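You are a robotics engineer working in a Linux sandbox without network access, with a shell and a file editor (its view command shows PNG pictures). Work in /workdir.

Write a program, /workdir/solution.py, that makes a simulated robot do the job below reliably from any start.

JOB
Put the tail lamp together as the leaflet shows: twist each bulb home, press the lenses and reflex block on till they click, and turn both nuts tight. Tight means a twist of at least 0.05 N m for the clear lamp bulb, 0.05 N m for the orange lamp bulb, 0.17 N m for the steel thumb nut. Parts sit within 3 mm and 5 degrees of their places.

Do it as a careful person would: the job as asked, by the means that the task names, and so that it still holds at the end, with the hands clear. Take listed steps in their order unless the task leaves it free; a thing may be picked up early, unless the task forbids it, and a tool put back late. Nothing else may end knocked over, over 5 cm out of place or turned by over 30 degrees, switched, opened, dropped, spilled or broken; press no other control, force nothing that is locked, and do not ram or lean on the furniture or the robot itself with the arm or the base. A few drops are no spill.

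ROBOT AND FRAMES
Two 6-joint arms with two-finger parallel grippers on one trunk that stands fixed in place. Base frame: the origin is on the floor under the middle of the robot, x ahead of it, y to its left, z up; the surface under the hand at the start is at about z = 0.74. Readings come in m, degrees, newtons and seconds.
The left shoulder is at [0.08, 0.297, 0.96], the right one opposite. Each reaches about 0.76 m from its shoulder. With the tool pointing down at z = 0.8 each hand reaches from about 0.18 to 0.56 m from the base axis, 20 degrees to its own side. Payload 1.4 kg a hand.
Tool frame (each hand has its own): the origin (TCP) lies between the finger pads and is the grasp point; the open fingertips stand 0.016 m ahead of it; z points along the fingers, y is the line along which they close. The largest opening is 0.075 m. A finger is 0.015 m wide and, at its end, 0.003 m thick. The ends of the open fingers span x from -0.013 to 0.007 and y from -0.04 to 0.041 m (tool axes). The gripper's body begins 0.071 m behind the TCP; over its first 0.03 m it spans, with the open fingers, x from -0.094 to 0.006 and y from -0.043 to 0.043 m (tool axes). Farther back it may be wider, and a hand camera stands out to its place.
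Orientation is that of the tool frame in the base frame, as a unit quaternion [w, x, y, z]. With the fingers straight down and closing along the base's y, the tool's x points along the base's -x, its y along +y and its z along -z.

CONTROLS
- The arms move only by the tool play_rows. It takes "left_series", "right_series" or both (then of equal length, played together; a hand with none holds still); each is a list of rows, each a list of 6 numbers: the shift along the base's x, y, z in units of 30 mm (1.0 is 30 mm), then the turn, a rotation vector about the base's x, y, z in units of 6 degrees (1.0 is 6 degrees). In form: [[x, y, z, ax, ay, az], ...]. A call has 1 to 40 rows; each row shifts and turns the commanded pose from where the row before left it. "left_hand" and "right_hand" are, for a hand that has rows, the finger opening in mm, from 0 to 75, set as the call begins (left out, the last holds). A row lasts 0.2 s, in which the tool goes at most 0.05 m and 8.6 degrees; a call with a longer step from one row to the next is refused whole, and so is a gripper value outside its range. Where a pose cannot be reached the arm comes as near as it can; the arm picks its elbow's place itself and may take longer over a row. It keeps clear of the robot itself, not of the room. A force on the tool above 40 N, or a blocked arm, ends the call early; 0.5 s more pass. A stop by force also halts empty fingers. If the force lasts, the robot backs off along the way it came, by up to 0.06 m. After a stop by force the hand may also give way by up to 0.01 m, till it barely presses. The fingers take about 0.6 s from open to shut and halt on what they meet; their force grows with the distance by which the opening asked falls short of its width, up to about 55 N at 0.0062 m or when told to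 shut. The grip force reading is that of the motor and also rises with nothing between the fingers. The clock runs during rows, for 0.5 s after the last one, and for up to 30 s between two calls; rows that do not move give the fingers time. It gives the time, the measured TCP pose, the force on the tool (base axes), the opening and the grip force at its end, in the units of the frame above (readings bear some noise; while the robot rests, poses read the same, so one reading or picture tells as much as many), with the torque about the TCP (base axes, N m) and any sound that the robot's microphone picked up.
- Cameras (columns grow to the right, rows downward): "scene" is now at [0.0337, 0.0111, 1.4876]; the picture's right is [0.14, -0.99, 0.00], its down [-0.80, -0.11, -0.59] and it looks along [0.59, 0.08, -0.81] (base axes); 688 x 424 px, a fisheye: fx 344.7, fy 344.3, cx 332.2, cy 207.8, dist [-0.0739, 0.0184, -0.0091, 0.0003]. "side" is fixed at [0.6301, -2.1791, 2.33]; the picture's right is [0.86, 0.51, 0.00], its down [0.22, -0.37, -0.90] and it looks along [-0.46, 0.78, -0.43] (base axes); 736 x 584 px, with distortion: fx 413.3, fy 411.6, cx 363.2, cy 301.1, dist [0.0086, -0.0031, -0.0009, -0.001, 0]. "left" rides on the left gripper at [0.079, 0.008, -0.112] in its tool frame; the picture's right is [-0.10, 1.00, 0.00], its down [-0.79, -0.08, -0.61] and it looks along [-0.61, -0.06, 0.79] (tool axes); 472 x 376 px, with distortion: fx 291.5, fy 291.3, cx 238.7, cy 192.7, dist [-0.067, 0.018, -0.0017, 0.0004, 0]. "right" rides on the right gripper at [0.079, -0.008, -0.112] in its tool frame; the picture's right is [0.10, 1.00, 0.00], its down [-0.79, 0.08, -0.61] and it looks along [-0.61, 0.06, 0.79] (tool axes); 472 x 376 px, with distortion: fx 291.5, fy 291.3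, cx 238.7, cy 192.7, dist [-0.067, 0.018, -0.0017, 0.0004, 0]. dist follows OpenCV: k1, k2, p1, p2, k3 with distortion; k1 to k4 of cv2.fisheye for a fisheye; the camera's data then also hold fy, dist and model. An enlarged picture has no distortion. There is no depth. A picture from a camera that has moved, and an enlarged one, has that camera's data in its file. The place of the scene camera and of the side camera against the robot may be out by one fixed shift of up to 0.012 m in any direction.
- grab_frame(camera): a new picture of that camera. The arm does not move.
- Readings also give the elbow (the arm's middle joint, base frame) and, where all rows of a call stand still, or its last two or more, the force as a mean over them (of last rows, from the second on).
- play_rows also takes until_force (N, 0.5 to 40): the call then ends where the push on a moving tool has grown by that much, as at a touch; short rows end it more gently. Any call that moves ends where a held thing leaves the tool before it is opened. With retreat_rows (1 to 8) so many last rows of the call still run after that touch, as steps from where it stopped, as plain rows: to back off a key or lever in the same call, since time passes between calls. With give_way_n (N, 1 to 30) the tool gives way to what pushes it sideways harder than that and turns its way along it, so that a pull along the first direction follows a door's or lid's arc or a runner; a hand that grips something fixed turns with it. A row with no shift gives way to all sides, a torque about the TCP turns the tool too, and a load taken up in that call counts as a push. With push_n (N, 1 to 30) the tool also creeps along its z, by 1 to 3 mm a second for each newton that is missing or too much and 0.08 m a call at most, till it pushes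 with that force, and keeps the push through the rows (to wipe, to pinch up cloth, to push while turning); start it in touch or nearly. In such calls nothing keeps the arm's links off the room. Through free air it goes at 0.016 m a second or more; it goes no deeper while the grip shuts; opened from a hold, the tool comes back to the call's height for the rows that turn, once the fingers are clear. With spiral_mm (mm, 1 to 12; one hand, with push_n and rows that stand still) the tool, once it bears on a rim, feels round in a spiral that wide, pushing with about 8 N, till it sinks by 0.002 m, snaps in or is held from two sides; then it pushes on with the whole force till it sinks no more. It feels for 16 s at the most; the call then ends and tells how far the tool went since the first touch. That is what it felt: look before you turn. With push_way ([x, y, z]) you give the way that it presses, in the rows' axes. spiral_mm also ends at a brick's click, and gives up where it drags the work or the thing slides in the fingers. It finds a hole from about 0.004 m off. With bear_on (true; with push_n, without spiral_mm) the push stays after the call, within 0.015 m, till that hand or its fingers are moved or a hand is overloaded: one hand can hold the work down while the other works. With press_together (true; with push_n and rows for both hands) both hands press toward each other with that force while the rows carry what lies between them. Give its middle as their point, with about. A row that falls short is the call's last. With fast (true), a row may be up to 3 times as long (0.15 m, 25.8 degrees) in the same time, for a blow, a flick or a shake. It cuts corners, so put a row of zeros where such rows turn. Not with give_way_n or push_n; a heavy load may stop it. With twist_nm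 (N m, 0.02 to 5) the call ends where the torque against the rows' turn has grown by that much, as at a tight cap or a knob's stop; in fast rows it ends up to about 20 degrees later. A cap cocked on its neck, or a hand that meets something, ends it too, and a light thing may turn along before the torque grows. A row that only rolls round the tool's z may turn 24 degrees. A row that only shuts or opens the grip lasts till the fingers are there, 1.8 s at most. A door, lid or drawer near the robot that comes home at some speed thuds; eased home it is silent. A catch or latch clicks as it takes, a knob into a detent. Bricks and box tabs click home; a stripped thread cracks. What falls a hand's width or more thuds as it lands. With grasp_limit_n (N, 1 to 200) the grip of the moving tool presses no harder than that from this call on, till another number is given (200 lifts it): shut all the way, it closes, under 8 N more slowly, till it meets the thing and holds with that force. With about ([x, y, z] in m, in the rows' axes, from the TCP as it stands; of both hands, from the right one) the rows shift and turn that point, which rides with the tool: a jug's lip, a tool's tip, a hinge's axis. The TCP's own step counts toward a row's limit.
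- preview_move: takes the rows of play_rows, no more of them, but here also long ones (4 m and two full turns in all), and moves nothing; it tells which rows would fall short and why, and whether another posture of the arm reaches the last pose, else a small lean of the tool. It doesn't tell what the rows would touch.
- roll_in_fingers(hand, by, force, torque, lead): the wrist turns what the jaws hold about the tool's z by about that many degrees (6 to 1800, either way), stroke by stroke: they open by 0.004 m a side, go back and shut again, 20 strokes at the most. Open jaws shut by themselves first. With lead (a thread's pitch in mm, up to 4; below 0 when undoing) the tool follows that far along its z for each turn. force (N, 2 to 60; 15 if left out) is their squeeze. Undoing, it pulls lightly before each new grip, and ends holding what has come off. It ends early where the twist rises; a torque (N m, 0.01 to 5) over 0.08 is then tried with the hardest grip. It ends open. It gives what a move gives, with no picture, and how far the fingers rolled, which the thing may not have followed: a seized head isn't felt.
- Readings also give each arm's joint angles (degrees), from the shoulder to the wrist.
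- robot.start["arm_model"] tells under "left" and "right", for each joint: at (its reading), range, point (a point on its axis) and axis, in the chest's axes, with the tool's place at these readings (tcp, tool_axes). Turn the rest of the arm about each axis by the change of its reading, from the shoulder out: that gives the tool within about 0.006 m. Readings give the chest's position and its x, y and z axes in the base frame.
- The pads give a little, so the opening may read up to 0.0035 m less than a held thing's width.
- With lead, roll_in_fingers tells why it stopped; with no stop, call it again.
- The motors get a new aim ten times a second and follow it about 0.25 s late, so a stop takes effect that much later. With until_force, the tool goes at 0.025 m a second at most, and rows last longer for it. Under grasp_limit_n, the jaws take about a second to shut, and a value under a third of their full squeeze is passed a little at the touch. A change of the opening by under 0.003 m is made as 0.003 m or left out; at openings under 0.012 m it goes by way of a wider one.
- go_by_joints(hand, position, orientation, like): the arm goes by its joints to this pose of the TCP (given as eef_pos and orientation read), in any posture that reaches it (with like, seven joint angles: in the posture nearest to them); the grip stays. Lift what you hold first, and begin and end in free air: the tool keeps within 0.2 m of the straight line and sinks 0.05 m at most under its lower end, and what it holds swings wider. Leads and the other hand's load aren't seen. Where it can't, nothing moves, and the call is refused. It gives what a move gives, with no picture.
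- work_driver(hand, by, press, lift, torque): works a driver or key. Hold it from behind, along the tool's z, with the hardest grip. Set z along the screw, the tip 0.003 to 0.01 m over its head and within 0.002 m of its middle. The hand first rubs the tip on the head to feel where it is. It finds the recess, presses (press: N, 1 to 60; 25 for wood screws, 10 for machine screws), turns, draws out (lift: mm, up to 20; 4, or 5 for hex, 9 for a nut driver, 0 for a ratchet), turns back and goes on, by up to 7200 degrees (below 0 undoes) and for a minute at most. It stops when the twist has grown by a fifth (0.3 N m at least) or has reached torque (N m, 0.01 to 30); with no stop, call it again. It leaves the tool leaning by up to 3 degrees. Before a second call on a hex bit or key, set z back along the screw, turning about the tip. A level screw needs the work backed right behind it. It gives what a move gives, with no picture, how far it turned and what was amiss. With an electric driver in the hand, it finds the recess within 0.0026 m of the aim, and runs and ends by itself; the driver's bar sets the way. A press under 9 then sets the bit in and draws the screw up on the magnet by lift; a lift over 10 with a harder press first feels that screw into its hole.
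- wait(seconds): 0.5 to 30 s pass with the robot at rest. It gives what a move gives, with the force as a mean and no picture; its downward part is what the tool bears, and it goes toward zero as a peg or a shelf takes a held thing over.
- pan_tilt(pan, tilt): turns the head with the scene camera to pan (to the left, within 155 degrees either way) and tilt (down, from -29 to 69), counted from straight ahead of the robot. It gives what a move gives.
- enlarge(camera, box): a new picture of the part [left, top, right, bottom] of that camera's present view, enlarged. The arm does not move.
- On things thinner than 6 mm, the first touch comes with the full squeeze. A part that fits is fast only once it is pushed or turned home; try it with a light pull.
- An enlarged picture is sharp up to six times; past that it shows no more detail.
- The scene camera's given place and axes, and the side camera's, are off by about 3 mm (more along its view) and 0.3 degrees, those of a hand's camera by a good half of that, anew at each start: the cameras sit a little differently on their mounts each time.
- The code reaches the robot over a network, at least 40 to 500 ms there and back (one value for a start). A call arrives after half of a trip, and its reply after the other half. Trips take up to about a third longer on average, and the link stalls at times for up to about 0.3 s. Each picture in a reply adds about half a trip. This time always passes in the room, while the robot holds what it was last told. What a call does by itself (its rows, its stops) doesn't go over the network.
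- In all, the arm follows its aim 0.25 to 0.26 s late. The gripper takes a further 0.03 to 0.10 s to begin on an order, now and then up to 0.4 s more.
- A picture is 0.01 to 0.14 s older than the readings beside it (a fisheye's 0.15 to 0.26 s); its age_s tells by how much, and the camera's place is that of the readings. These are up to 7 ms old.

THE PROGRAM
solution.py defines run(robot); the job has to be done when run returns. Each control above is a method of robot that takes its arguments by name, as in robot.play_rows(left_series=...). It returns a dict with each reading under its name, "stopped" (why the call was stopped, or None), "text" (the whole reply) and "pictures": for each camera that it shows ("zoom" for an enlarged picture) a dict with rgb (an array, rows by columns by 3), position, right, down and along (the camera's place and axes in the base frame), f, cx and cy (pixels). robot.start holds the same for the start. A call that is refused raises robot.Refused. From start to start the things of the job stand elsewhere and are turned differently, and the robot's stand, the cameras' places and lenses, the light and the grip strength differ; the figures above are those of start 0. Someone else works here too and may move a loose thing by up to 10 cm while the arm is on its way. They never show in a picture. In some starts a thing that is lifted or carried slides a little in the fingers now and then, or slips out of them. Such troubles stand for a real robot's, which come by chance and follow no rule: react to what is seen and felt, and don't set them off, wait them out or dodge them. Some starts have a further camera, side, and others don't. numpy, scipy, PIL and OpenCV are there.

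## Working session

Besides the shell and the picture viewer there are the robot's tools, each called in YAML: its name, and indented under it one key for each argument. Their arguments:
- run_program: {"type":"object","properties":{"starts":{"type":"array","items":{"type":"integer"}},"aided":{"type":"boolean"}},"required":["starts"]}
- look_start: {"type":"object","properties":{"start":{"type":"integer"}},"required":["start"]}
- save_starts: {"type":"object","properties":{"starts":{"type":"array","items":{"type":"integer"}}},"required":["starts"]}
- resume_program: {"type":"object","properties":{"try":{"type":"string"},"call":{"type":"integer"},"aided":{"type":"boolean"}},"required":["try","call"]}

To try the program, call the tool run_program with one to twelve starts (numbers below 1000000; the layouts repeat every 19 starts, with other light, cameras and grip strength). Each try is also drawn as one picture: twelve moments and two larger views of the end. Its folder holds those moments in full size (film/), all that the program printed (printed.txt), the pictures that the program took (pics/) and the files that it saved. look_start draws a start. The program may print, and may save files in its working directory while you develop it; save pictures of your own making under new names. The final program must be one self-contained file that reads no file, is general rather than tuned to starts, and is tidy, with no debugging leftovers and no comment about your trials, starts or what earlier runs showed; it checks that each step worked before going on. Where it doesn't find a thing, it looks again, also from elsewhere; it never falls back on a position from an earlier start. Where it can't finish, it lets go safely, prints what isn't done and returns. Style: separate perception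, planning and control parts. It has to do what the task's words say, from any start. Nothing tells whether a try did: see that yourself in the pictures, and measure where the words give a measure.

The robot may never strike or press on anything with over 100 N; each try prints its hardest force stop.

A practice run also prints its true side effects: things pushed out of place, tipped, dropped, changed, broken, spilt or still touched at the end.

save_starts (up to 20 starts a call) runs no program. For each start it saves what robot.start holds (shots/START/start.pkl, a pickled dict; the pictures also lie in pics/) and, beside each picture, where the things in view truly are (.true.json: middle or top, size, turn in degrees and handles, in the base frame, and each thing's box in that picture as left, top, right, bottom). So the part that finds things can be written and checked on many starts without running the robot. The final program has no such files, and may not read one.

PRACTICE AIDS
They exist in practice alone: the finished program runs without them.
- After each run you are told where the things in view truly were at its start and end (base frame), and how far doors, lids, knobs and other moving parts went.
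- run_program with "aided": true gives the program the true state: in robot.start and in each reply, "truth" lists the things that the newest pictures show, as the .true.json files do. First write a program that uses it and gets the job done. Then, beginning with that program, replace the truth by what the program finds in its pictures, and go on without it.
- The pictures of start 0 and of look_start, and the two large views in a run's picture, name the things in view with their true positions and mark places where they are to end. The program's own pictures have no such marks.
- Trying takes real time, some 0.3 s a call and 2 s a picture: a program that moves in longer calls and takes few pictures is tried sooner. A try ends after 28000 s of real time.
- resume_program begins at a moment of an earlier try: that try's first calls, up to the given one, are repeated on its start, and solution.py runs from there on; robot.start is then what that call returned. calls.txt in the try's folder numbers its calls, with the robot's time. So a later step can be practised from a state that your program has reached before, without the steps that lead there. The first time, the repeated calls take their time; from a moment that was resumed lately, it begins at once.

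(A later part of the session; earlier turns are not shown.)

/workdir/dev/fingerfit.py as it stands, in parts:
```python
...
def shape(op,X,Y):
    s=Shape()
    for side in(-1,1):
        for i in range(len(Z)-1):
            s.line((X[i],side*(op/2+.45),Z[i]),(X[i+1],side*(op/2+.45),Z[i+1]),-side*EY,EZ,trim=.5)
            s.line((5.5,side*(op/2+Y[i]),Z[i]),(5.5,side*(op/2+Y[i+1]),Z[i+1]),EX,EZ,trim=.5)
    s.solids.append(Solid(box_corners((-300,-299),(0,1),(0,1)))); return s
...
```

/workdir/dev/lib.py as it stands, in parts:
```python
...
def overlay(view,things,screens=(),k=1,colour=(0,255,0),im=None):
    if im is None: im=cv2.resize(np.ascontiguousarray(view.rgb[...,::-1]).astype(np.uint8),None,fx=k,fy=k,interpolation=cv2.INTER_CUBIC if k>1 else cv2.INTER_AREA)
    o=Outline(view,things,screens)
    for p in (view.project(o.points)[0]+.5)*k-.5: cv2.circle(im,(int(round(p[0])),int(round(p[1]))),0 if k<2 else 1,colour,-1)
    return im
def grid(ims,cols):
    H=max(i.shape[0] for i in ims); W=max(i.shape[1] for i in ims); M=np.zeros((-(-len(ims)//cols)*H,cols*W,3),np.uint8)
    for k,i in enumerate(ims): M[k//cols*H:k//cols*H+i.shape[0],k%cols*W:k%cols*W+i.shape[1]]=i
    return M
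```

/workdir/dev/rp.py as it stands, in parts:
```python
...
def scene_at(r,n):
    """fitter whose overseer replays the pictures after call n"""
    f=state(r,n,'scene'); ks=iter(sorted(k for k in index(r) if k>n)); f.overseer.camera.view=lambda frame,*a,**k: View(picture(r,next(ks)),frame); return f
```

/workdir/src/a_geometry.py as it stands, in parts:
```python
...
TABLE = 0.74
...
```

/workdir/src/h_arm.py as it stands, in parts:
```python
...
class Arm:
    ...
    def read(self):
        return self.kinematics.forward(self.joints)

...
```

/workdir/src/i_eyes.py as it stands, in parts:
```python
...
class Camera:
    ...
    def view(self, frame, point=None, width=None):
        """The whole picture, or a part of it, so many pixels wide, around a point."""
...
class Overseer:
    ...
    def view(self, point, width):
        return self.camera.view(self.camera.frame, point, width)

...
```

run_program:
  starts: [800100,800138,800157,800176,800195,800214]
  aided: true

```text
start 800100: the program ran to its end; ended at 2118 s after 1340 calls; force stops 0; side effects: none; picture: runs/064_start800100/film.png
truly, at the start (base frame, m): lamp back plate middle [0.58, -0.018, 0.758], turned -46.0 degrees; lamp reflector middle [0.351, 0.162, 0.751], turned 50.0 degrees; lamp reflector middle [0.186, 0.153, 0.751], turned 133.0 degrees; lamp reflector middle [0.295, 0.253, 0.751], turned -20.0 degrees; lamp reflector middle [0.351, -0.04, 0.751], turned 31.0 degrees; lamp rim middle [0.618, 0.085, 0.746], turned -46.0 degrees; clear lamp bulb middle [0.561, -0.29, 0.75], turned -75.0 degrees; orange lamp bulb middle [0.291, 0.086, 0.751], turned -146.0 degrees; clear lamp bulb middle [0.413, -0.074, 0.751], turned 127.0 degrees; clear lamp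 bulb middle [0.305, 0.018, 0.751], turned 163.0 degrees; red lens middle [0.791, -0.149, 0.769], turned 13.0 degrees; orange lens middle [0.63, -0.239, 0.769], turned 152.0 degrees; clear lens middle [0.538, -0.185, 0.769], turned 152.0 degrees; red lens middle [0.743, -0.278, 0.769], turned -120.0 degrees; red reflex block middle [0.72, -0.383, 0.753], turned 46.0 degrees; steel thumb nut middle [0.434, 0.263, 0.748], turned -34.0 degrees
truly, at the end (base frame, m): lamp back plate middle [0.42, 0.134, 0.758], turned -58.0 degrees; lamp reflector middle [0.394, 0.174, 0.769], turned 51.0 degrees; lamp reflector middle [0.462, 0.066, 0.769], turned -3.0 degrees; lamp reflector middle [0.361, 0.229, 0.769], turned -27.0 degrees; lamp reflector middle [0.427, 0.12, 0.769], turned 50.0 degrees; lamp rim middle [0.42, 0.134, 0.758], turned -58.0 degrees; clear lamp bulb middle [0.36, 0.229, 0.782], turned 0.0 degrees; orange lamp bulb middle [0.394, 0.175, 0.782], turned 158.0 degrees; clear lamp bulb middle [0.428, 0.121, 0.782], turned -128.0 degrees; clear lamp bulb middle [0.462, 0.067, 0.782], turned -129.0 degrees; red lens middle [0.462, 0.067, 0.781], turned 32.0 degrees; orange lens middle [0.394, 0.175, 0.781], turned -149.0 degrees; clear lens middle [0.428, 0.121, 0.781], turned -148.0 degrees; red lens middle [0.36, 0.229, 0.781], turned -58.0 degrees; red reflex block middle [0.487, 0.027, 0.765], turned 122.0 degrees; steel thumb nut middle [0.33, 0.277, 0.772], turned 36.0 degrees
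Mishap: something is in the right hand's way.

start 800138: the program ran to its end; ended at 2556 s after 1467 calls; force stops 0; side effects: none; picture: runs/064_start800138/film.png
truly, at the start (base frame, m): lamp back plate middle [0.58, -0.018, 0.758], turned -46.0 degrees; lamp reflector middle [0.351, 0.162, 0.751], turned 50.0 degrees; lamp reflector middle [0.186, 0.153, 0.751], turned 133.0 degrees; lamp reflector middle [0.295, 0.253, 0.751], turned -20.0 degrees; lamp reflector middle [0.351, -0.04, 0.751], turned 31.0 degrees; lamp rim middle [0.618, 0.085, 0.746], turned -46.0 degrees; clear lamp bulb middle [0.561, -0.29, 0.75], turned -75.0 degrees; orange lamp bulb middle [0.291, 0.086, 0.751], turned -146.0 degrees; clear lamp bulb middle [0.413, -0.074, 0.751], turned 127.0 degrees; clear lamp bulb middle [0.305, 0.018, 0.751], turned 163.0 degrees; red lens middle [0.791, -0.149, 0.769], turned 13.0 degrees; orange lens middle [0.63, -0.239, 0.769], turned 152.0 degrees; clear lens middle [0.538, -0.185, 0.769], turned 152.0 degrees; red lens middle [0.743, -0.278, 0.769], turned -120.0 degrees; red reflex block middle [0.72, -0.383, 0.753], turned 46.0 degrees; steel thumb nut middle [0.434, 0.263, 0.748], turned -34.0 degrees
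truly, at the end (base frame, m): lamp back plate middle [0.416, 0.139, 0.758], turned -64.0 degrees; lamp reflector middle [0.367, 0.239, 0.769], turned 51.0 degrees; lamp reflector middle [0.395, 0.183, 0.769], turned -44.0 degrees; lamp reflector middle [0.423, 0.125, 0.769], turned 46.0 degrees; lamp rim middle [0.416, 0.14, 0.758], turned -64.0 degrees; orange lamp bulb middle [0.395, 0.182, 0.782], turned 152.0 degrees; clear lamp bulb middle [0.451, 0.067, 0.782], turned -134.0 degrees; clear lamp bulb middle [0.423, 0.125, 0.782], turned 166.0 degrees; red lens middle [0.366, 0.24, 0.781], turned 26.0 degrees; orange lens middle [0.395, 0.182, 0.781], turned -154.0 degrees; clear lens middle [0.423, 0.125, 0.781], turned -154.0 degrees; red lens middle [0.451, 0.067, 0.781], turned 26.0 degrees; red reflex block middle [0.472, 0.025, 0.765], turned -64.0 degrees; steel thumb nut middle [0.49, -0.012, 0.772], turned 113.0 degrees; steel thumb nut middle [0.342, 0.29, 0.772], turned -3.0 degrees
Mishap: the left hand has no free way.
Mishap: no part for the right nut is in sight and in reach.
Mishap: no part for the right nut is in sight and in reach.

start 800157: the program ran to its end; ended at 3297 s after 1664 calls; force stops 0; side effects: none; picture: runs/064_start800157/film.png
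truly, at the start (base frame, m): lamp back plate middle [0.58, -0.018, 0.758], turned -46.0 degrees; lamp reflector middle [0.351, 0.163, 0.751], turned 50.0 degrees; lamp reflector middle [0.186, 0.153, 0.751], turned 134.0 degrees; lamp reflector middle [0.295, 0.253, 0.751], turned -20.0 degrees; lamp reflector middle [0.351, -0.039, 0.751], turned 31.0 degrees; lamp rim middle [0.618, 0.085, 0.746], turned -45.0 degrees; clear lamp bulb middle [0.562, -0.29, 0.75], turned -75.0 degrees; orange lamp bulb middle [0.291, 0.086, 0.751], turned -146.0 degrees; clear lamp bulb middle [0.413, -0.074, 0.751], turned 127.0 degrees; clear lamp bulb middle [0.305, 0.018, 0.751], turned 163.0 degrees; red lens middle [0.791, -0.149, 0.769], turned 13.0 degrees; orange lens middle [0.631, -0.239, 0.769], turned 152.0 degrees; clear lens middle [0.538, -0.184, 0.769], turned 152.0 degrees; red lens middle [0.743, -0.278, 0.769], turned -120.0 degrees; red reflex block middle [0.72, -0.383, 0.753], turned 46.0 degrees; steel thumb nut middle [0.433, 0.263, 0.748], turned -34.0 degrees
truly, at the end (base frame, m): lamp back plate middle [0.41, 0.136, 0.758], turned -61.0 degrees; lamp reflector middle [0.387, 0.178, 0.769], turned 44.0 degrees; lamp reflector middle [0.357, 0.234, 0.769], turned -23.0 degrees; lamp reflector middle [0.418, 0.122, 0.769], turned 45.0 degrees; lamp rim middle [0.41, 0.136, 0.758], turned -61.0 degrees; orange lamp bulb middle [0.387, 0.178, 0.782], turned 153.0 degrees; clear lamp bulb middle [0.417, 0.122, 0.782], turned -131.0 degrees; clear lamp bulb middle [0.448, 0.065, 0.782], turned -132.0 degrees; red lens middle [0.356, 0.234, 0.781], turned 28.0 degrees; orange lens middle [0.387, 0.178, 0.781], turned 118.0 degrees; clear lens middle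 [0.417, 0.122, 0.781], turned -152.0 degrees; red lens middle [0.448, 0.065, 0.781], turned 28.0 degrees; red reflex block middle [0.47, 0.024, 0.765], turned -61.0 degrees; steel thumb nut middle [0.33, 0.283, 0.772], turned -10.0 degrees; steel thumb nut middle [0.49, -0.012, 0.772], turned -55.0 degrees
Mishap: the lens may have been moved.
Mishap: the lens may have been moved.
Mishap: the lens does not go into its seat.

start 800176: the program ran to its end; ended at 2907 s after 1594 calls; force stops 0; side effects: none; picture: runs/064_start800176/film.png
truly, at the start (base frame, m): lamp back plate middle [0.58, -0.018, 0.758], turned -46.0 degrees; lamp reflector middle [0.351, 0.163, 0.751], turned 50.0 degrees; lamp reflector middle [0.186, 0.153, 0.751], turned 134.0 degrees; lamp reflector middle [0.295, 0.253, 0.751], turned -20.0 degrees; lamp reflector middle [0.351, -0.039, 0.751], turned 31.0 degrees; lamp rim middle [0.618, 0.085, 0.746], turned -45.0 degrees; clear lamp bulb middle [0.562, -0.29, 0.75], turned -75.0 degrees; orange lamp bulb middle [0.291, 0.086, 0.751], turned -146.0 degrees; clear lamp bulb middle [0.413, -0.074, 0.751], turned 127.0 degrees; clear lamp bulb middle [0.305, 0.018, 0.751], turned 163.0 degrees; red lens middle [0.791, -0.149, 0.769], turned 13.0 degrees; orange lens middle [0.631, -0.239, 0.769], turned 152.0 degrees; clear lens middle [0.538, -0.184, 0.769], turned 152.0 degrees; red lens middle [0.743, -0.278, 0.769], turned -120.0 degrees; red reflex block middle [0.72, -0.383, 0.753], turned 46.0 degrees; steel thumb nut middle [0.433, 0.263, 0.748], turned -34.0 degrees
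truly, at the end (base frame, m): lamp back plate middle [0.424, 0.14, 0.758], turned -58.0 degrees; lamp reflector middle [0.398, 0.182, 0.769], turned 42.0 degrees; lamp reflector middle [0.365, 0.235, 0.769], turned -38.0 degrees; lamp reflector middle [0.433, 0.127, 0.769], turned 41.0 degrees; lamp rim middle [0.424, 0.141, 0.758], turned -58.0 degrees; clear lamp bulb middle [0.364, 0.235, 0.782], turned 12.0 degrees; orange lamp bulb middle [0.398, 0.181, 0.782], turned 148.0 degrees; clear lamp bulb middle [0.467, 0.073, 0.782], turned -139.0 degrees; clear lamp bulb middle [0.432, 0.127, 0.782], turned 162.0 degrees; red lens middle [0.467, 0.073, 0.781], turned 32.0 degrees; orange lens middle [0.398, 0.181, 0.781], turned -148.0 degrees; clear lens middle [0.432, 0.127, 0.781], turned -148.0 degrees; red lens middle [0.364, 0.235, 0.781], turned -58.0 degrees; red reflex block middle [0.492, 0.033, 0.765], turned 122.0 degrees; steel thumb nut middle [0.513, -0.002, 0.772], turned 104.0 degrees; steel thumb nut middle [0.334, 0.283, 0.772], turned 107.0 degrees
Mishap: the lens may have been moved.
Mishap: the fingers do not get to the block.
Mishap: no part for the right nut is in sight and in reach.
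Mishap: the left hand has no free way.
Mishap: the left hand has no free way.

start 800195: the program ran to its end; ended at 2586 s after 1534 calls; force stops 0; side effects: none; picture: runs/064_start800195/film.png
truly, at the start (base frame, m): lamp back plate middle [0.58, -0.018, 0.758], turned -46.0 degrees; lamp reflector middle [0.351, 0.162, 0.751], turned 50.0 degrees; lamp reflector middle [0.186, 0.153, 0.751], turned 133.0 degrees; lamp reflector middle [0.295, 0.253, 0.751], turned -20.0 degrees; lamp reflector middle [0.351, -0.04, 0.751], turned 31.0 degrees; lamp rim middle [0.618, 0.085, 0.746], turned -46.0 degrees; clear lamp bulb middle [0.561, -0.29, 0.75], turned -75.0 degrees; orange lamp bulb middle [0.291, 0.086, 0.751], turned -146.0 degrees; clear lamp bulb middle [0.413, -0.074, 0.751], turned 127.0 degrees; clear lamp bulb middle [0.305, 0.018, 0.751], turned 163.0 degrees; red lens middle [0.791, -0.149, 0.769], turned 13.0 degrees; orange lens middle [0.63, -0.239, 0.769], turned 152.0 degrees; clear lens middle [0.538, -0.185, 0.769], turned 152.0 degrees; red lens middle [0.743, -0.278, 0.769], turned -120.0 degrees; red reflex block middle [0.72, -0.383, 0.753], turned 46.0 degrees; steel thumb nut middle [0.434, 0.263, 0.748], turned -34.0 degrees
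truly, at the end (base frame, m): lamp back plate middle [0.422, 0.139, 0.758], turned -60.0 degrees; lamp reflector middle [0.366, 0.237, 0.769], turned 47.0 degrees; lamp reflector middle [0.461, 0.07, 0.769], turned -18.0 degrees; lamp reflector middle [0.398, 0.181, 0.769], turned -31.0 degrees; lamp reflector middle [0.43, 0.126, 0.769], turned 52.0 degrees; lamp rim middle [0.421, 0.139, 0.758], turned -60.0 degrees; clear lamp bulb middle [0.366, 0.237, 0.782], turned 31.0 degrees; orange lamp bulb middle [0.398, 0.181, 0.782], turned 145.0 degrees; clear lamp bulb middle [0.461, 0.07, 0.782], turned -159.0 degrees; clear lamp bulb middle [0.43, 0.126, 0.782], turned 157.0 degrees; red lens middle [0.366, 0.237, 0.781], turned 29.0 degrees; orange lens middle [0.398, 0.181, 0.781], turned -151.0 degrees; clear lens middle [0.43, 0.126, 0.781], turned -150.0 degrees; red lens middle [0.461, 0.07, 0.781], turned 29.0 degrees; red reflex block middle [0.485, 0.029, 0.765], turned 120.0 degrees; steel thumb nut middle [0.505, -0.006, 0.772], turned 95.0 degrees
Mishap: the lens may have been moved.
Mishap: stopped in row 26 (left hand): the arm was blocked (hand on something outside); the commanded pose is now the measured one.
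Mishap: stopped in row 26 (left hand): the arm was blocked (hand on something outside); the commanded pose is now the measured one.
Mishap: stopped in row 26 (left hand): the arm was blocked; the commanded pose is now the measured one.
Mishap: stopped in row 5 (left hand): the arm was blocked; the commanded pose is now the measured one.

start 800214: the program ran to its end; ended at 3122 s after 1953 calls; force stops 0; side effects: none; picture: runs/064_start800214/film.png
truly, at the start (base frame, m): lamp back plate middle [0.58, -0.018, 0.758], turned -46.0 degrees; lamp reflector middle [0.351, 0.162, 0.751], turned 50.0 degrees; lamp reflector middle [0.186, 0.153, 0.751], turned 133.0 degrees; lamp reflector middle [0.295, 0.253, 0.751], turned -20.0 degrees; lamp reflector middle [0.351, -0.04, 0.751], turned 31.0 degrees; lamp rim middle [0.618, 0.085, 0.746], turned -46.0 degrees; clear lamp bulb middle [0.561, -0.29, 0.75], turned -75.0 degrees; orange lamp bulb middle [0.291, 0.086, 0.751], turned -146.0 degrees; clear lamp bulb middle [0.413, -0.074, 0.751], turned 127.0 degrees; clear lamp bulb middle [0.305, 0.018, 0.751], turned 163.0 degrees; red lens middle [0.791, -0.149, 0.769], turned 13.0 degrees; orange lens middle [0.63, -0.239, 0.769], turned 152.0 degrees; clear lens middle [0.538, -0.185, 0.769], turned 152.0 degrees; red lens middle [0.743, -0.278, 0.769], turned -120.0 degrees; red reflex block middle [0.72, -0.383, 0.753], turned 46.0 degrees; steel thumb nut middle [0.434, 0.263, 0.748], turned -34.0 degrees
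truly, at the end (base frame, m): lamp back plate middle [0.401, 0.149, 0.758], turned -62.0 degrees; lamp reflector middle [0.349, 0.248, 0.769], turned 56.0 degrees; lamp reflector middle [0.438, 0.078, 0.769], turned -17.0 degrees; lamp reflector middle [0.378, 0.191, 0.769], turned -43.0 degrees; lamp reflector middle [0.407, 0.134, 0.769], turned 46.0 degrees; lamp rim middle [0.4, 0.148, 0.758], turned -62.0 degrees; clear lamp bulb middle [0.349, 0.248, 0.782], turned 16.0 degrees; orange lamp bulb middle [0.378, 0.191, 0.782], turned 153.0 degrees; clear lamp bulb middle [0.438, 0.078, 0.782], turned -133.0 degrees; clear lamp bulb middle [0.408, 0.134, 0.782], turned 167.0 degrees; red lens middle [0.349, 0.248, 0.781], turned 28.0 degrees; orange lens middle [0.378, 0.191, 0.781], turned -153.0 degrees; clear lens middle [0.408, 0.134, 0.781], turned -153.0 degrees; red lens middle [0.438, 0.078, 0.781], turned 27.0 degrees; red reflex block middle [0.459, 0.036, 0.765], turned -63.0 degrees; steel thumb nut middle [0.323, 0.298, 0.772], turned -22.0 degrees
Mishap: the lens may have been moved.
Mishap: the fingers do not get to the lens.
Mishap: something is in the left hand's way.
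```

```bash
cd /workdir && for s in 800100 800138 800157 800176 800195 800214; do echo == $s; grep -E "MISHAP|END|!!" runs/064_start$s/log.txt | cut -c1-150; tail -1 runs/064_start$s/printed.txt; done
```

```text
== 800100
 285   418    !! stopped in row 11 (left hand): the torque grew by the amount asked; th  []
 335   510    !! stopped in row 12 (left hand): the torque grew by the amount asked; th  []
 387   599    !! stopped in row 11 (left hand): the torque grew by the amount asked; th  []
 453   708    !! stopped in row 11 (left hand): the torque grew by the amount asked; th  []
 511   787    !!  snap []
 586   888    !!  snap []
 665  1039    !!  snap []
 740  1170    !!  snap []
 819  1290    !!  snap []
1132  1745    !! stopped in row 5 (left hand): the torque grew by the amount asked; the  []
1141  1755    !! stopped in row 3 (left hand): the torque grew by the amount asked; the  []
1200  1841   MISHAP something is in the right hand's way
1328  2098    !! stopped in row 5 (right hand): the torque grew by the amount asked; th  []
1340  2118  END undone [] real 2604 cpu 243
Mishap: something is in the right hand's way.
== 800138
 293   476    !! stopped in row 11 (left hand): the torque grew by the amount asked; th  []
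 357   591    !! stopped in row 11 (left hand): the torque grew by the amount asked; th  []
 412   696    !! stopped in row 12 (left hand): the torque grew by the amount asked; th  []
 482   824    !! stopped in row 11 (left hand): the torque grew by the amount asked; th  []
 536   910    !!  snap []
 601  1018    !!  snap []
 665  1119    !!  snap []
 745  1271    !!  snap []
 833  1421    !!  snap []
1155  1954    !! stopped in row 10 (left hand): the torque grew by the amount asked; th  []
1166  1969    !! stopped in row 2 (left hand): the torque grew by the amount asked; the  []
1175  1982    !! stopped in row 4 (left hand): the torque grew by the amount asked; the  []
1184  1994    !! stopped in row 2 (left hand): the torque grew by the amount asked; the  []
1203  2017    !! stopped in row 3 (left hand): the torque grew by the amount asked; the  []
1213  2033   MISHAP the left hand has no free way
1226  2082   MISHAP no part for the right nut is in sight and in reach
1239  2115   MISHAP no part for the right nut is in sight and in reach
1440  2511    !! stopped in row 19 (right hand): the torque grew by the amount asked; t  []
1455  2533    !! stopped in row 3 (right hand): the torque grew by the amount asked; th  []
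1467  2556  END undone [] real 3238 cpu 290
Mishap: no part for the right nut is in sight and in reach.
== 800157
 315   601    !! stopped in row 11 (left hand): the torque grew by the amount asked; th  []
 377   734    !! stopped in row 11 (left hand): the torque grew by the amount asked; th  []
 433   859    !! stopped in row 11 (left hand): the torque grew by the amount asked; th  []
 507  1015    !! stopped in row 12 (left hand): the torque grew by the amount asked; th  []
 584  1150    !!  snap []
 591  1173   MISHAP the lens may have been moved
 700  1375    !!  snap []
 707  1400   MISHAP the lens may have been moved
 766  1520    !!  snap []
 908  1785   MISHAP the lens does not go into its seat
1030  1965    !!  snap []
1114  2157    !!  snap []
1441  2793    !! stopped in row 9 (left hand): the torque grew by the amount asked; the  []
1456  2818    !! stopped in row 2 (left hand): the torque grew by the amount asked; the  []
1465  2833    !! stopped in row 3 (left hand): the torque grew by the amount asked; the  []
1474  2848    !! stopped in row 2 (left hand): the torque grew by the amount asked; the  []
1652  3271    !! stopped in row 18 (right hand): the torque grew by the amount asked; t  []
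1664  3297  END undone [] real 3805 cpu 220
Mishap: the lens does not go into its seat.
== 800176
 281   494    !! stopped in row 11 (left hand): the torque grew by the amount asked; th  []
 335   607    !! stopped in row 12 (left hand): the torque grew by the amount asked; th  []
 388   716    !! stopped in row 12 (left hand): the torque grew by the amount asked; th  []
 468   859    !! stopped in row 12 (left hand): the torque grew by the amount asked; th  []
 522   950    !!  snap []
 603  1086    !!  snap []
 705  1288    !!  snap []
 720  1334   MISHAP the lens may have been moved
 816  1499    !!  snap []
 841  1546   MISHAP the fingers do not get to the block
 932  1691    !!  snap []
1302  2290    !! stopped in row 5 (left hand): the torque grew by the amount asked; the  []
1311  2304    !! stopped in row 5 (left hand): the torque grew by the amount asked; the  []
1324  2320    !! stopped in row 2 (left hand): the torque grew by the amount asked; the  []
1333  2333    !! stopped in row 3 (left hand): the torque grew by the amount asked; the  []
1357  2382   MISHAP no part for the right nut is in sight and in reach
1359  2382   MISHAP the left hand has no free way
1361  2382   MISHAP the left hand has no free way
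1574  2872    !! stopped in row 19 (right hand): the torque grew by the amount asked; t  []
1583  2886    !! stopped in row 3 (right hand): the torque grew by the amount asked; th  []
1594  2907  END undone [] real 3445 cpu 387
Mishap: the left hand has no free way.
== 800195
 337   471    !! stopped in row 11 (left hand): the torque grew by the amount asked; th  []
 403   583    !! stopped in row 14 (left hand): the torque grew by the amount asked; th  []
 457   684    !! stopped in row 11 (left hand): the torque grew by the amount asked; th  []
 538   812    !! stopped in row 12 (left hand): the torque grew by the amount asked; th  []
 597   902    !!  snap []
 670  1012    !!  snap []
 677  1053   MISHAP the lens may have been moved
 743  1179    !!  snap []
 822  1325    !!  snap []
 911  1457    !!  snap []
1243  1965    !! stopped in row 10 (left hand): the torque grew by the amount asked; th  []
1255  1981    !! stopped in row 2 (left hand): the torque grew by the amount asked; the  []
1268  2035    !! stopped in row 26 (left hand): the arm was blocked (hand on something   []
1268  2035   MISHAP stopped in row 26 (left hand): the arm was blocked (hand on something outside); the commanded pose is now the measured one
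1276  2081    !! stopped in row 26 (left hand): the arm was blocked (hand on something   []
1276  2081   MISHAP stopped in row 26 (left hand): the arm was blocked (hand on something outside); the commanded pose is now the measured one
1284  2126    !! stopped in row 26 (left hand): the arm was blocked; the commanded pose  []
1284  2126   MISHAP stopped in row 26 (left hand): the arm was blocked; the commanded pose is now the measured one
1285  2128   !! stopped in row 5 (left hand): the arm was blocked; the commanded pose   []
1285  2128   MISHAP stopped in row 5 (left hand): the arm was blocked; the commanded pose is now the measured one
1518  2560    !! stopped in row 3 (right hand): the torque grew by the amount asked; th  []
1527  2571    !! stopped in row 2 (right hand): the torque grew by the amount asked; th  []
1534  2586  END undone [] real 3174 cpu 434
Mishap: stopped in row 5 (left hand): the arm was blocked; the commanded pose is now the measured one.
== 800214
 272   453    !! stopped in row 11 (left hand): the torque grew by the amount asked; th  []
 326   560    !! stopped in row 11 (left hand): the torque grew by the amount asked; th  []
 374   657    !! stopped in row 12 (left hand): the torque grew by the amount asked; th  []
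 448   786    !! stopped in row 12 (left hand): the torque grew by the amount asked; th  []
 512   880    !!  snap []
 582   997    !!  snap []
 654  1103    !!  snap []
 661  1153   MISHAP the lens may have been moved
 681  1207   MISHAP the fingers do not get to the lens
 789  1377    !!  snap []
 877  1527    !!  snap []
1189  1991   MISHAP something is in the left hand's way
1257  2093    !! stopped in row 3 (left hand): the torque grew by the amount asked; the  []
1266  2104    !! stopped in row 2 (left hand): the torque grew by the amount asked; the  []
1275  2116    !! stopped in row 2 (left hand): the torque grew by the amount asked; the  []
1288  2130    !! stopped in row 2 (left hand): the torque grew by the amount asked; the  []
1297  2142    !! stopped in row 3 (left hand): the torque grew by the amount asked; the  []
1315  2164    !! stopped in row 2 (left hand): the torque grew by the amount asked; the  []
1324  2177    !! stopped in row 5 (left hand): the torque grew by the amount asked; the  []
1340  2196    !! stopped in row 2 (left hand): the torque grew by the amount asked; the  []
1349  2208    !! stopped in row 6 (left hand): the torque grew by the amount asked; the  []
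1363  2224    !! stopped in row 2 (left hand): the torque grew by the amount asked; the  []
1372  2236    !! stopped in row 6 (left hand): the torque grew by the amount asked; the  []
1383  2249    !! stopped in row 2 (left hand): the torque grew by the amount asked; the  []
1392  2262    !! stopped in row 6 (left hand): the torque grew by the amount asked; the  []
1400  2272    !! stopped in row 2 (left hand): the torque grew by the amount asked; the  []
1409  2284    !! stopped in row 2 (left hand): the torque grew by the amount asked; the  []
1418  2296    !! stopped in row 3 (left hand): the torque grew by the amount asked; the  []
1426  2306    !! stopped in row 2 (left hand): the torque grew by the amount asked; the  []
1435  2319    !! stopped in row 5 (left hand): the torque grew by the amount asked; the  []
1443  2329    !! stopped in row 3 (left hand): the torque grew by the amount asked; the  []
1458  2349    !! stopped in row 3 (left hand): the torque grew by the amount asked; the  []
1485  2383    !! stopped in row 2 (left hand): the torque grew by the amount asked; the  []
1494  2395    !! stopped in row 2 (left hand): the torque grew by the amount asked; the  []
1519  2426    !! stopped in row 4 (left hand): the torque grew by the amount asked; the  []
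1543  2455    !! stopped in row 5 (left hand): the torque grew by the amount asked; the  []
1566  2484    !! stopped in row 5 (left hand): the torque grew by the amount asked; the  []
1589  2513    !! stopped in row 6 (left hand): the torque grew by the amount asked; the  []
1612  2542    !! stopped in row 6 (left hand): the torque grew by the amount asked; the  []
1631  2566    !! stopped in row 6 (left hand): the torque grew by the amount asked; the  []
1650  2591    !! stopped in row 6 (left hand): the torque grew by the amount asked; the  []
1666  2613    !! stopped in row 6 (left hand): the torque grew by the amount asked; the  []
1686  2638    !! stopped in row 6 (left hand): the torque grew by the amount asked; the  []
1702  2659    !! stopped in row 6 (left hand): the torque grew by the amount asked; the  []
1718  2680    !! stopped in row 2 (left hand): the torque grew by the amount asked; the  []
1727  2692    !! stopped in row 3 (left hand): the torque grew by the amount asked; the  []
1939  3097    !! stopped in row 26 (right hand): the torque grew by the amount asked; t  []
1953  3122  END undone [] real 4441 cpu 267
Mishap: something is in the left hand's way.
```

```bash
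cd /workdir && W=190 dev/lg 064:800195 1255 1330 | grep -v "close_in" | head -50; sed -n 1262,1290p runs/064_start800195/calls.txt | cut -c1-100 | tr '\n' ';'
```

```text
1255 !! stopped in row 2 (left hand): the torque grew by the amount asked; the []
1261 stroke (True, 15) lag 2.9 op 20.5 [-0.03, 0.06, 0.43]
1263 CHECK_SEATED left left nut
1264 locate l nut x1 sup 0.92/0.76 n71 [0.7 0.2 -0.2] [-0.2 -0. -0.] slide [0. 0.2 0.2 -0.] T far 
1267 take_stock calls 2 missing [] head [20.9 3.6 1484.2] real 2276 cpu 246
1267 PICK left grey nut [584.4 620.9 750.3] lean 45 > -5 [273.1 464.] cost 26.2 q [27.4 62.3 69.9 6.2 18.8 -19.9]
1268 !! stopped in row 26 (left hand): the arm was blocked (hand on something []
1268 MISHAP stopped in row 26 (left hand): the arm was blocked (hand on something outside); the commanded pose is now the measured one
1273 take_stock calls 2 missing [] head [20.9 3.6 1484.2] real 2358 cpu 306
1275 take_stock calls 2 missing [] head [20.9 3.6 1484.2] real 2360 cpu 306
1275 PICK left grey nut [584.1 620.7 750.3] lean 45 > -5 [273.1 464.] cost 28.2 q [27.4 62.2 70.1 6.1 18.9 -19.9]
1276 !! stopped in row 26 (left hand): the arm was blocked (hand on something []
1276 MISHAP stopped in row 26 (left hand): the arm was blocked (hand on something outside); the commanded pose is now the measured one
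1281 take_stock calls 2 missing [] head [20.9 3.6 1484.2] real 2439 cpu 363
1283 take_stock calls 2 missing [] head [20.9 3.6 1484.2] real 2441 cpu 363
1283 PICK left grey nut [584.2 620.8 750.3] lean 45 > -5 [273.1 464.] cost 30.2 q [27.6 62.1 70.5 5.6 18.1 -19.]
1284 !! stopped in row 26 (left hand): the arm was blocked; the commanded pose []
1284 MISHAP stopped in row 26 (left hand): the arm was blocked; the commanded pose is now the measured one
1285 !! stopped in row 5 (left hand): the arm was blocked; the commanded pose []
1285 MISHAP stopped in row 5 (left hand): the arm was blocked; the commanded pose is now the measured one
1290 take_stock calls 2 missing [] head [20.9 3.6 1484.2] real 2521 cpu 422
1290 FORGET grey nut [584.3 620.9 750.3]
1328 take_stock calls 8 missing [] head [20.9 3.6 1484.2] real 2569 cpu 425
1328 PICK left grey nut [427.3 265. 748.] lean -20 > -20 right nut cost 5.8 q [5. 55.1 81.8 57.7 -13.9 -43.]
1262 1990.2 s play_rows;1263 1991.8 s play_rows;1264 1992.0 s enlarge;1265 1999.1 s play_rows;1266 1999.3 s enlarge;1267 1999.6 s enlarge;1268 2035.4 s play_rows;1269 2037.2 s play_rows;1270 2038.0 s go_by_joints;1271 2043.8 s play_rows;1272 2044.0 s enlarge;1273 2044.3 s enlarge;1274 2044.8 s enlarge;1275 2045.0 s enlarge;1276 2080.9 s play_rows;1277 2082.6 s play_rows;1278 2083.5 s go_by_joints;1279 2089.3 s play_rows;1280 2089.5 s enlarge;1281 2089.8 s enlarge;1282 2090.3 s enlarge;1283 2090.6 s enlarge;1284 2126.4 s play_rows;1285 2128.1 s play_rows;1286 2129.8 s play_rows;1287 2130.7 s go_by_joints;1288 2136.3 s play_rows;1289 2136.5 s enlarge;1290 2136.8 s enlarge;
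```

```bash
cd /workdir && W=170 dev/lg 064:800138 1204 1275 | grep -v "close_in" | head -30; echo; W=170 dev/lg 064:800176 1335 1400 | grep -v "close_in" | head -30
```

```text
1207 stroke (True, 16) lag 3.6 op 19.7 [0.06, 0.02, 0.46]
1209 CHECK_SEATED left left nut
1210 locate l nut x1 sup 0.86/0.86 n69 [1.5 -2.6 -1.3] [-0.1 0.3 0.] slide [0.1 0. 0.2 -0.] T far 
1213 take_stock calls 2 missing [] head [33.1 -3.2 1476.] real 2332 cpu 206
1213 DRAG left
1213 MISHAP the left hand has no free way
1215 take_stock calls 2 missing [] head [33.1 -3.2 1476.] real 2367 cpu 230
1226 look_anew calls 11 missing [] head [38.8 35.5 1488.3] real 2408 cpu 252
1226 MISHAP no part for the right nut is in sight and in reach
1228 take_stock calls 2 missing [] head [38.8 35.5 1488.3] real 2410 cpu 253
1239 look_anew calls 11 missing [] head [36.2 -34.2 1488.6] real 2456 cpu 279
1239 MISHAP no part for the right nut is in sight and in reach
1239 FORGET grey nut [679.6 262. 750.3]
1252 take_stock calls 10 missing [] head [36.2 -34.2 1488.6] real 2472 cpu 280
1252 PICK left grey nut [438.2 266.8 748.] lean -15 > -15 right nut cost 5.7 q [1.1 55.3 79. 59.1 -7.2 -28.1]
1255 locate l nut x1 sup 0.89/0.85 n64 [-0.7 0.8 -0.4] [-0. 0.5 -0.1] slide [-1.1 1.6 0. -0.3] 
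1257 locate l nut x1 sup 0.90/0.82 n71 [0.2 0.3 0.1] [0.1 0.1 0.] slide [0.1 -0.3 0. -1.8] 
1259 locate l nut x1 sup 0.89/0.79 n73 [0.5 0.6 0.2] [-0. -0. 0.1] slide [0.1 -0.1 0. 2.2] 
1261 locate l nut x1 sup 0.88/0.82 n72 [-0.9 -0.9 -0.6] [0. 0. -0.1] slide [-0.2 0.1 0. -1.] 
1263 locate l nut x1 sup 0.91/0.85 n83 [-0.2 -0.5 0.2] [-0.8 -0.2 0.1] slide [0.2 -0.1 0. -0.] 
1265 locate l nut x1 sup 0.88/0.80 n85 [0.4 0.3 0.7] [-0.2 -0.1 -0.] slide [-0.1 -0.1 0. 0.] 
1267 locate l nut x1 sup 0.91/0.80 n85 [-0.2 -0.2 -0.3] [0. -0. -0.] slide [-0. -0. 0. 0.] 
1270 inspect nut x1 sup 0.90 [-0.2 0.1 0.5] [0.2 1.7 0.1] op 19.7 T[-100.1 67.8 32.] tilt 1 est[-99.8 68.1 31.8] 
1270 INSERT left right nut
1273 locate l plate x1 sup 0.89/0.86 n378 [-2.5 -0.8 -0.7] [-0.2 -0.1 0.1] slide [0.3 -0.2 0. -0.1] 
1274 inspect nut x1 sup 0.88 [0. 0. -0.1] [0. -0.2 0.] op 19.6 T[164.6 -0.8 67.] tilt 1 est[164. -2.6 66.5] 

1340 stroke (True, 44) lag 3.0 op 19.9 [0.06, -0.04, 0.39]
1342 CHECK_SEATED left left nut
1343 locate l nut x1 sup 0.86/0.86 n69 [0.5 -1.6 -1.4] [-0.3 -0. 0.2] slide [0. 0.1 0.3 -0.] T far 
1346 take_stock calls 2 missing [] head [30. 3. 1476.2] real 2616 cpu 296
1357 look_anew calls 11 missing [] head [35.8 39.3 1488.3] real 2664 cpu 323
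1357 MISHAP no part for the right nut is in sight and in reach
1359 take_stock calls 2 missing [] head [35.8 39.3 1488.3] real 2666 cpu 323
1359 DRAG left
1359 MISHAP the left hand has no free way
1361 take_stock calls 2 missing [] head [35.8 39.3 1488.3] real 2704 cpu 348
1361 DRAG left
1361 MISHAP the left hand has no free way
1361 FORGET grey nut [679.2 258.3 750.3]
1399 take_stock calls 8 missing [] head [35.8 39.3 1488.3] real 2791 cpu 378
1399 PICK left grey nut [439.7 267.8 748.] lean -20 > -20 right nut cost 6.0 q [5.1 54.9 82.4 57.3 -14. -43.4]
```

```bash
cd /workdir && cat src/e_survey.py; W=150 dev/lg 064:800195 0 1300 'FORGET|missing \[\(|FOUND' | head -20;  W=150 dev/lg 064:800138 0 1300 'FORGET|missing \[\(|FOUND' | head
```

```text
# =============================================================================
# Perception: finding things on the table
# =============================================================================

# Kind and colour of all there is to find, the plainest first.
INVENTORY = ([("plate", "grey"), ("rim", "grey"), ("lens", "red"), ("lens", "red"), ("lens", "orange"),
              ("block", "red"), ("lens", "clear")] + [("reflector", "grey")] * 4
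             + [("rack", "wood"), ("bulb", "orange")] + [("bulb", "clear")] * 3 + [("nut", "grey")] * 2)

# How each kind can lie, the usual way first: its tilt about its y axis, and the headings to try, in degrees.
LIES = {"plate": [(0, range(0, 360, 3))], "rim": [(0, range(0, 360, 3))], "rack": [(0, range(0, 180, 4))],
        "lens": [(0, range(0, 90, 6))], "block": [(0, range(0, 180, 8))],
        "reflector": [(0, [0])], "bulb": [(BULB_TILT, range(0, 360, 12))],
        "nut": [(0, [0]), (90, range(0, 360, 20)), (180, [0])]}

SURE = 0.52         # the score from which on a thing counts as seen
SURE_NEAR = 0.77    # the same from close by, where shadows and specks have edges, too


def turns_of(tilt, headings):
    return [turn(EZ * angle * DEG) @ turn(EY * tilt * DEG) for angle in headings]


def settled(thing):
    """The pose in which a part comes to rest on the table if it is let go of as it is."""
    rotation, slant = thing.frame[:3, :3], angle_between(thing.frame[:3, 2], EZ)
    fall = min((tilt * DEG - slant for tilt, _ in LIES[thing.kind]), key=abs)
    return resting(thing.shape, turn(unit(np.cross(EZ, rotation[:, 2])) * fall) @ rotation, thing.middle)


def ramp(values, low, high):
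    return np.clip((values - low) / (high - low), 0, 1)


def disc(radius):
    return cv2.getStructuringElement(cv2.MORPH_ELLIPSE, (2 * int(radius) + 1,) * 2)


def table_colour(colours):
    """The commonest bright and warm colour. Colours are logarithms: of red by green, green, and blue by green."""
    red, light, blue = colours.T
    weights = np.exp(light) * ramp(red - blue, -0.3, 0.5)
    counts, reds, blues = np.histogram2d(red, blue, np.arange(-1, 1, 0.01), weights=weights)
    column, row = cv2.minMaxLoc(cv2.GaussianBlur(counts, (0, 0), 1.5))[3]
    distance = np.hypot(red - reds[row:row + 2].mean(), blue - blues[column:column + 2].mean())
    return np.median(colours[distance < distance.min() + 0.04], axis=0)


class Chart(View):
    """Pictures from one eye, joined into a view straight down on which a pixel is a millimetre of table."""

    DIRECTIONS = 8

    def __init__(self, views, low, high):
        eye, axes = views[0].eye, np.array([-EY, -EX, -EZ]).T
        size = tuple(np.round(np.subtract(high, low) / MM).astype(int)[::-1])
        focal, centre = (eye[2] - TABLE) / MM, ((high - eye[:2]) / MM)[::-1]
        total = np.zeros((*size[::-1], 4), np.float32)
        for view in views:
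            to_chart, to_view = (np.array([[f, 0, c[0]], [0, f, c[1]], [0, 0, 1]])
                                 for f, c in ((focal, centre), (view.focal, view.centre)))
            weight = np.outer(*(ramp(np.minimum(np.arange(n), np.arange(n)[::-1]), 0, 40) for n in view.size[::-1]))
            weight = weight * (view.focal / focal) ** 4
            total += cv2.warpPerspective(np.dstack([view.rgb * weight[..., None], weight]).astype(np.float32),
                                         to_chart @ axes.T @ view.frame[:3, :3] @ np.linalg.inv(to_view), size)
        super().__init__({"rgb": total[..., :3] / (total[..., 3:] + 1e-12), "f": focal, "cx": centre[0],
                          "cy": centre[1]}, pose(eye, axes))
        self.tints = self._tints()

    def _tints(self):
        """How well each pixel has each colour, judged against the table's own."""
        logs = np.log(cv2.GaussianBlur(self.rgb, (0, 0), 1.2) + 6)
        colours = logs - logs[..., 1:2] * np.float32([1, 0, 1])
        red, light, blue = np.moveaxis(colours - table_colour(colours[::5, ::5].reshape(-1, 3)), -1, 0)
        grey = ramp(blue - red, 0.05, 0.14) * (red < 0.03) * (light > -2.6)
        return {"table": (np.abs(red) < 0.05) & (np.abs(blue) < 0.07) & (light > -0.9), "grey": grey,
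                "clear": grey * ramp(light, -0.8, -0.5), "pale": grey * (light > -0.25),
                "red": ramp(red, 0.2, 0.4) * (blue > -0.22 * red),
                "orange": ramp(red, 0.2, 0.33) * (blue < -0.22 * red),
                "brass": ramp(-blue, 0.15, 0.4) * ramp(red + 0.3 * blue, 0.1, 0.0) * ramp(red, 0.4, 0.3),
                "wood": ramp(red - blue, 0.08, 0.18) * ramp(red - blue, 0.9, 0.6) * (blue < -0.03)}

    def on_table(self, pixels, height=0.0):
        """The places at some height over the table that these pixels show."""
        scale = (self.eye[2] - TABLE - height) / self.focal
        return self.eye[:2] + (self.centre - pixels)[..., ::-1] * scale

    def silhouette(self, things):
        mask = np.zeros(self.size[::-1], np.uint8)
        for thing in things:
            for solid in thing.shape.solids:
                corners = np.minimum(carry(thing.frame, solid.corners), [np.inf, np.inf, self.eye[2] - 10 * MM])
                pixels = self.project(corners)[0]
                cv2.fillConvexPoly(mask, cv2.convexHull(pixels.clip(-9999, 9999).round().astype(np.int32)), 1)
        return mask

    def region(self, outline):
        """Mask of an outline on the table."""
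        pixels = self.project(np.column_stack([outline, np.full(len(outline), TABLE)]))[0]
        return cv2.fillPoly(np.zeros(self.size[::-1], np.uint8), [pixels.round().astype(np.int32)], 1)

    def _largest_outline(self, mask):
        outlines = cv2.findContours(mask, cv2.RETR_EXTERNAL, cv2.CHAIN_APPROX_SIMPLE)[0]
        return self.on_table(cv2.convexHull(max(outlines, key=cv2.contourArea))[:, 0]) if outlines else None

    def table_outline(self):
        return self._largest_outline(cv2.morphologyEx(self.tints["table"].astype(np.uint8), cv2.MORPH_OPEN, disc(4)))

    def leaflet_outline(self, table):
        """The part of the table that the leaflet covers: a pale patch wider than any part."""
        pale = self.region(table) & (self.tints["pale"] > 0.5)
        pale = cv2.morphologyEx(cv2.morphologyEx(pale, cv2.MORPH_CLOSE, disc(3)), cv2.MORPH_OPEN, disc(4))
        covered = self.region(table) & ~cv2.morphologyEx(self.tints["table"].astype(np.uint8), cv2.MORPH_OPEN, disc(3))
        core = cv2.distanceTransform(covered, cv2.DIST_L2, 3) > 55
        near = cv2.distanceTransform((~(core & (pale > 0))).astype(np.uint8), cv2.DIST_L2, 3) < 85
        return self._largest_outline(pale & near)

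    def edges(self):
        """For each direction of the normal, how sure an edge is at or next to each pixel."""
        mixed = self.smooth @ OPPONENTS.T
        level = cv2.blur(mixed[..., 0], (15, 15)) + 30
        across, down = (cv2.Sobel(mixed, cv2.CV_32F, *order, scale=1 / 8) for order in ((1, 0), (0, 1)))
        xx, xy, yy = (np.einsum("ijk,ijk->ij", a, b) for a, b in ((across, across), (across, down), (down, down)))
        strength = np.hypot(xx - yy, 2 * xy) + 1e-9
        sure = strength / (strength + (1.5 * PLAIN_EDGE * level) ** 2)
        angles = np.arange(self.DIRECTIONS, dtype=np.float32) * 2 * np.pi / self.DIRECTIONS
        layers = (sure * ramp(((xx - yy) * np.cos(a) + 2 * xy * np.sin(a)) / strength, 0.4, 0.85) for a in angles)
        return [cv2.GaussianBlur(cv2.dilate(layer, disc(1)), (0, 0), 1.0) for layer in layers]


class Finder:
    """Looks for things in a chart, on the table and outside of what the known things cover."""

    BORDER = 300

    def __init__(self, chart, table, leaflet, known):
        self.chart, self.known = chart, list(known)
        self.area = chart.region(table) > (0 if leaflet is None else cv2.dilate(chart.region(leaflet), disc(3)))

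    def edges(self):
        return [np.pad(layer, self.BORDER) for layer in self.chart.edges]

    def find(self, kind, colour, hints=(), least=SURE):
        """The likeliest such thing, or None if it is less sure than the least; hints are further poses to try."""
        thing = Thing(kind, SHAPES[kind], np.eye(4), colour=colour)
        free = self.area & (cv2.dilate(self.chart.silhouette(self.known), disc(2)) == 0)
        tints = {name: np.pad(self.chart.tints[name] * free, self.BORDER) for name in {colour, "brass"}}
        for lie in LIES[kind]:
            guesses = [self._match(thing.at(frame), tints, reach)
                       for frame, reach in self._proposals(thing, turns_of(*lie), self.chart.tints[colour] * free)]
            frames = [frame for _, frame in sorted(guesses, key=lambda guess: -guess[0])[:5]]
            scores = {other: self.confirm([other]) for other in map(thing.at, [*frames, *hints])}
            if max(scores.values(), default=0) > least:
                return max(scores, key=scores.get)
        return None

    def _proposals(self, thing, turns, tint):
        """Poses near the blobs of the right colour and size, and how many pixels to search around each."""
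        small = cv2.resize(tint.astype(np.float32), None, fx=0.25, fy=0.25, interpolation=cv2.INTER_AREA)
        length, width = np.ptp(thing.shape.corners, axis=0)[:2] / MM / 4
        height = carry(resting(thing.shape, turns[0]), thing.shape.middle)[2] - TABLE
        if length > 3 * width:
            peaks = [(*self._peaks(small, self._stencil(thing.shape, rotation), 1)[0], rotation) for rotation in turns]
            peaks = sorted(peaks, key=lambda peak: -peak[0])[:10]
        else:
            stencil = np.pad(disc(np.sqrt(length * width) / 2), 4)
            peaks = [(*peak, rotation) for peak in self._peaks(small, stencil, 5) for rotation in turns]
        return [(resting(thing.shape, rotation, self.chart.on_table(pixel * 4 + 1.5, height)), int(14 + height / MM))
                for score, pixel, rotation in peaks if score > 0.12]

    @staticmethod
    def _stencil(shape, rotation):
        half = int(shape.radius / MM / 4) + 4
        stencil = np.zeros((2 * half + 1,) * 2, np.uint8)
        for solid in shape.solids:
            pixels = half - ((solid.corners - shape.middle) @ rotation.T)[:, 1::-1] / MM / 4
            cv2.fillConvexPoly(stencil, cv2.convexHull(pixels.round().astype(np.int32)), 1)
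        return stencil

    @staticmethod
    def _peaks(tint, stencil, count):
        """Where a colour best fills a stencil and leaves its surroundings free."""
        around = cv2.dilate(stencil, disc(4)) - cv2.dilate(stencil, disc(1))
        scores = cv2.filter2D(tint, -1, stencil / stencil.sum() - 0.8 * around / around.sum(),
                              borderType=cv2.BORDER_CONSTANT)
        peaks = []
        for _ in range(count):
            _, score, _, pixel = cv2.minMaxLoc(scores)
            peaks.append((score, np.array(pixel)))
            cv2.circle(scores, pixel, len(stencil) // 2 - 1, -1, -1)
        return peaks

    @staticmethod
    def _colour_spots(thing):
        """Points within a thing, by the colour that they should have."""
        spots = {}
        brass_shows = thing.kind == "bulb" and (thing.colour == "clear" or thing.frame[2, 2] < 0.5)
        for index, solid in enumerate(thing.shape.solids):
            corners = solid.corners[::len(solid.corners) // 12 + 1]
            points = np.vstack([solid.middle + share * (corners - solid.middle) for share in (0.4, 0.8)])
            name = "brass" if brass_shows and index == 0 else thing.colour
            spots[name] = np.vstack([*spots.get(name, []), carry(thing.frame, points)])
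        return spots

    def _gather(self, layers, pixels, weights, reach):
        """The weighted mean of these layers at these pixels, for each common shift within reach."""
        total = np.zeros((2 * reach + 1,) * 2, np.float32)
        corners = (np.round(pixels).astype(int) + self.BORDER - reach).clip(0, self.chart.size + self.BORDER)
        for layer, (u, v), weight in zip(layers, corners.tolist(), weights):
            total += layer[v:v + 2 * reach + 1, u:u + 2 * reach + 1] * weight
        return total / max(sum(weights), 1)

    def _match(self, thing, tints, reach):
        """The best score of a thing shifted within reach, and its pose there."""
        outline = Outline(self.chart, [thing], spacing=max(thing.shape.radius / MM / 12, 4))
        ways = np.round(np.arctan2(*outline.normals.T[::-1]) / np.pi * Chart.DIRECTIONS).astype(int)
        score = self._gather([self.edges[way % Chart.DIRECTIONS] for way in ways],
                             self.chart.project(outline.points)[0], outline.weights.tolist(), reach)
        spots = self._colour_spots(thing)
        for name, points in spots.items():
            score += 0.4 / len(spots) * self._gather(itertools.repeat(tints[name]), self.chart.project(points)[0],
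                                                     [1] * len(points), reach)
        _, best, _, step = cv2.minMaxLoc(score)
        place = self.chart.on_table(self.chart.project(thing.middle)[0] + step - reach, thing.middle[2] - TABLE)
        return best, shifted(thing.frame, np.r_[place - thing.middle[:2], 0])

    def confirm(self, group):
        """Fits a group of things closely, and tells how sure it is that they are there."""
        first = group[0]
        ray = np.r_[unit(first.middle - self.chart.eye), 0, 0, 0]
        nearer = Leeway(group, first.middle, np.outer(ray, ray) * (10 * MM) ** 2)
        doubt = max(first.doubt, 2 * MM)
        slide = sliding(group, doubt, 2 * doubt / first.shape.radius)
        screens = [thing for thing in [CHEST, *self.known] if thing not in group]
        fit = align(self.chart, group, screens, [slide, nearer])
        if fit.support() > SURE:
            slide.apply()
        plainly_there = len(group) > 1 or (first in self.known and fit.support() > 0.85)
        return fit.support() * (1 if plainly_there else min(self.colour_share(first) / 0.45, 1))

    def colour_share(self, thing):
        """How much of a thing has the right colour and is neither behind nor over another known thing."""
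        others = [other for other in self.known if other is not thing and (other.kind, thing.kind) != ("rack", "bulb")]
        shares = []
        for name, points in self._colour_spots(thing).items():
            u, v = np.clip(np.round(self.chart.project(points)[0]).astype(int), 0, self.chart.size - 1).T
            free, below = self.area[v, u], points * [1, 1, 0] + EZ * (TABLE + 2 * MM)
            for other in others:
                free &= ~(other.hides(self.chart.eye, points, 0) | other.hides(thing.middle + EZ, below, 0))
            in_view = max(np.mean(~CHEST.hides(self.chart.eye, points, 0)), 0.4)
            shares.append(np.mean(self.chart.tints[name][v, u] * free) / in_view)
        return min(shares)
869 FORGET grey nut [426.6 265.1 748.]
986 FORGET grey nut [584.3 621.2 750.3]
1290 FORGET grey nut [584.3 620.9 750.3]
866 FORGET grey nut [438. 267.9 748.]
1239 FORGET grey nut [679.6 262. 750.3]
```

```bash
cd /workdir && cat > dev/t.py <<'EOF'
exec(open('/workdir/dev/rp.py').read())
ims=[]
for r,n in (('064:800195',1265),('064:800138',1211)):
    f=scene_at(r,n)
    v=f.overseer.view((0.5,0.3,TABLE),300)
    ims.append(overlay(v,f.bench.things,(),800/v.rgb.shape[1]))
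cv2.imwrite('view/a.png',grid(ims,2))
EOF
python dev/t.py
```

```text
(no output)
```

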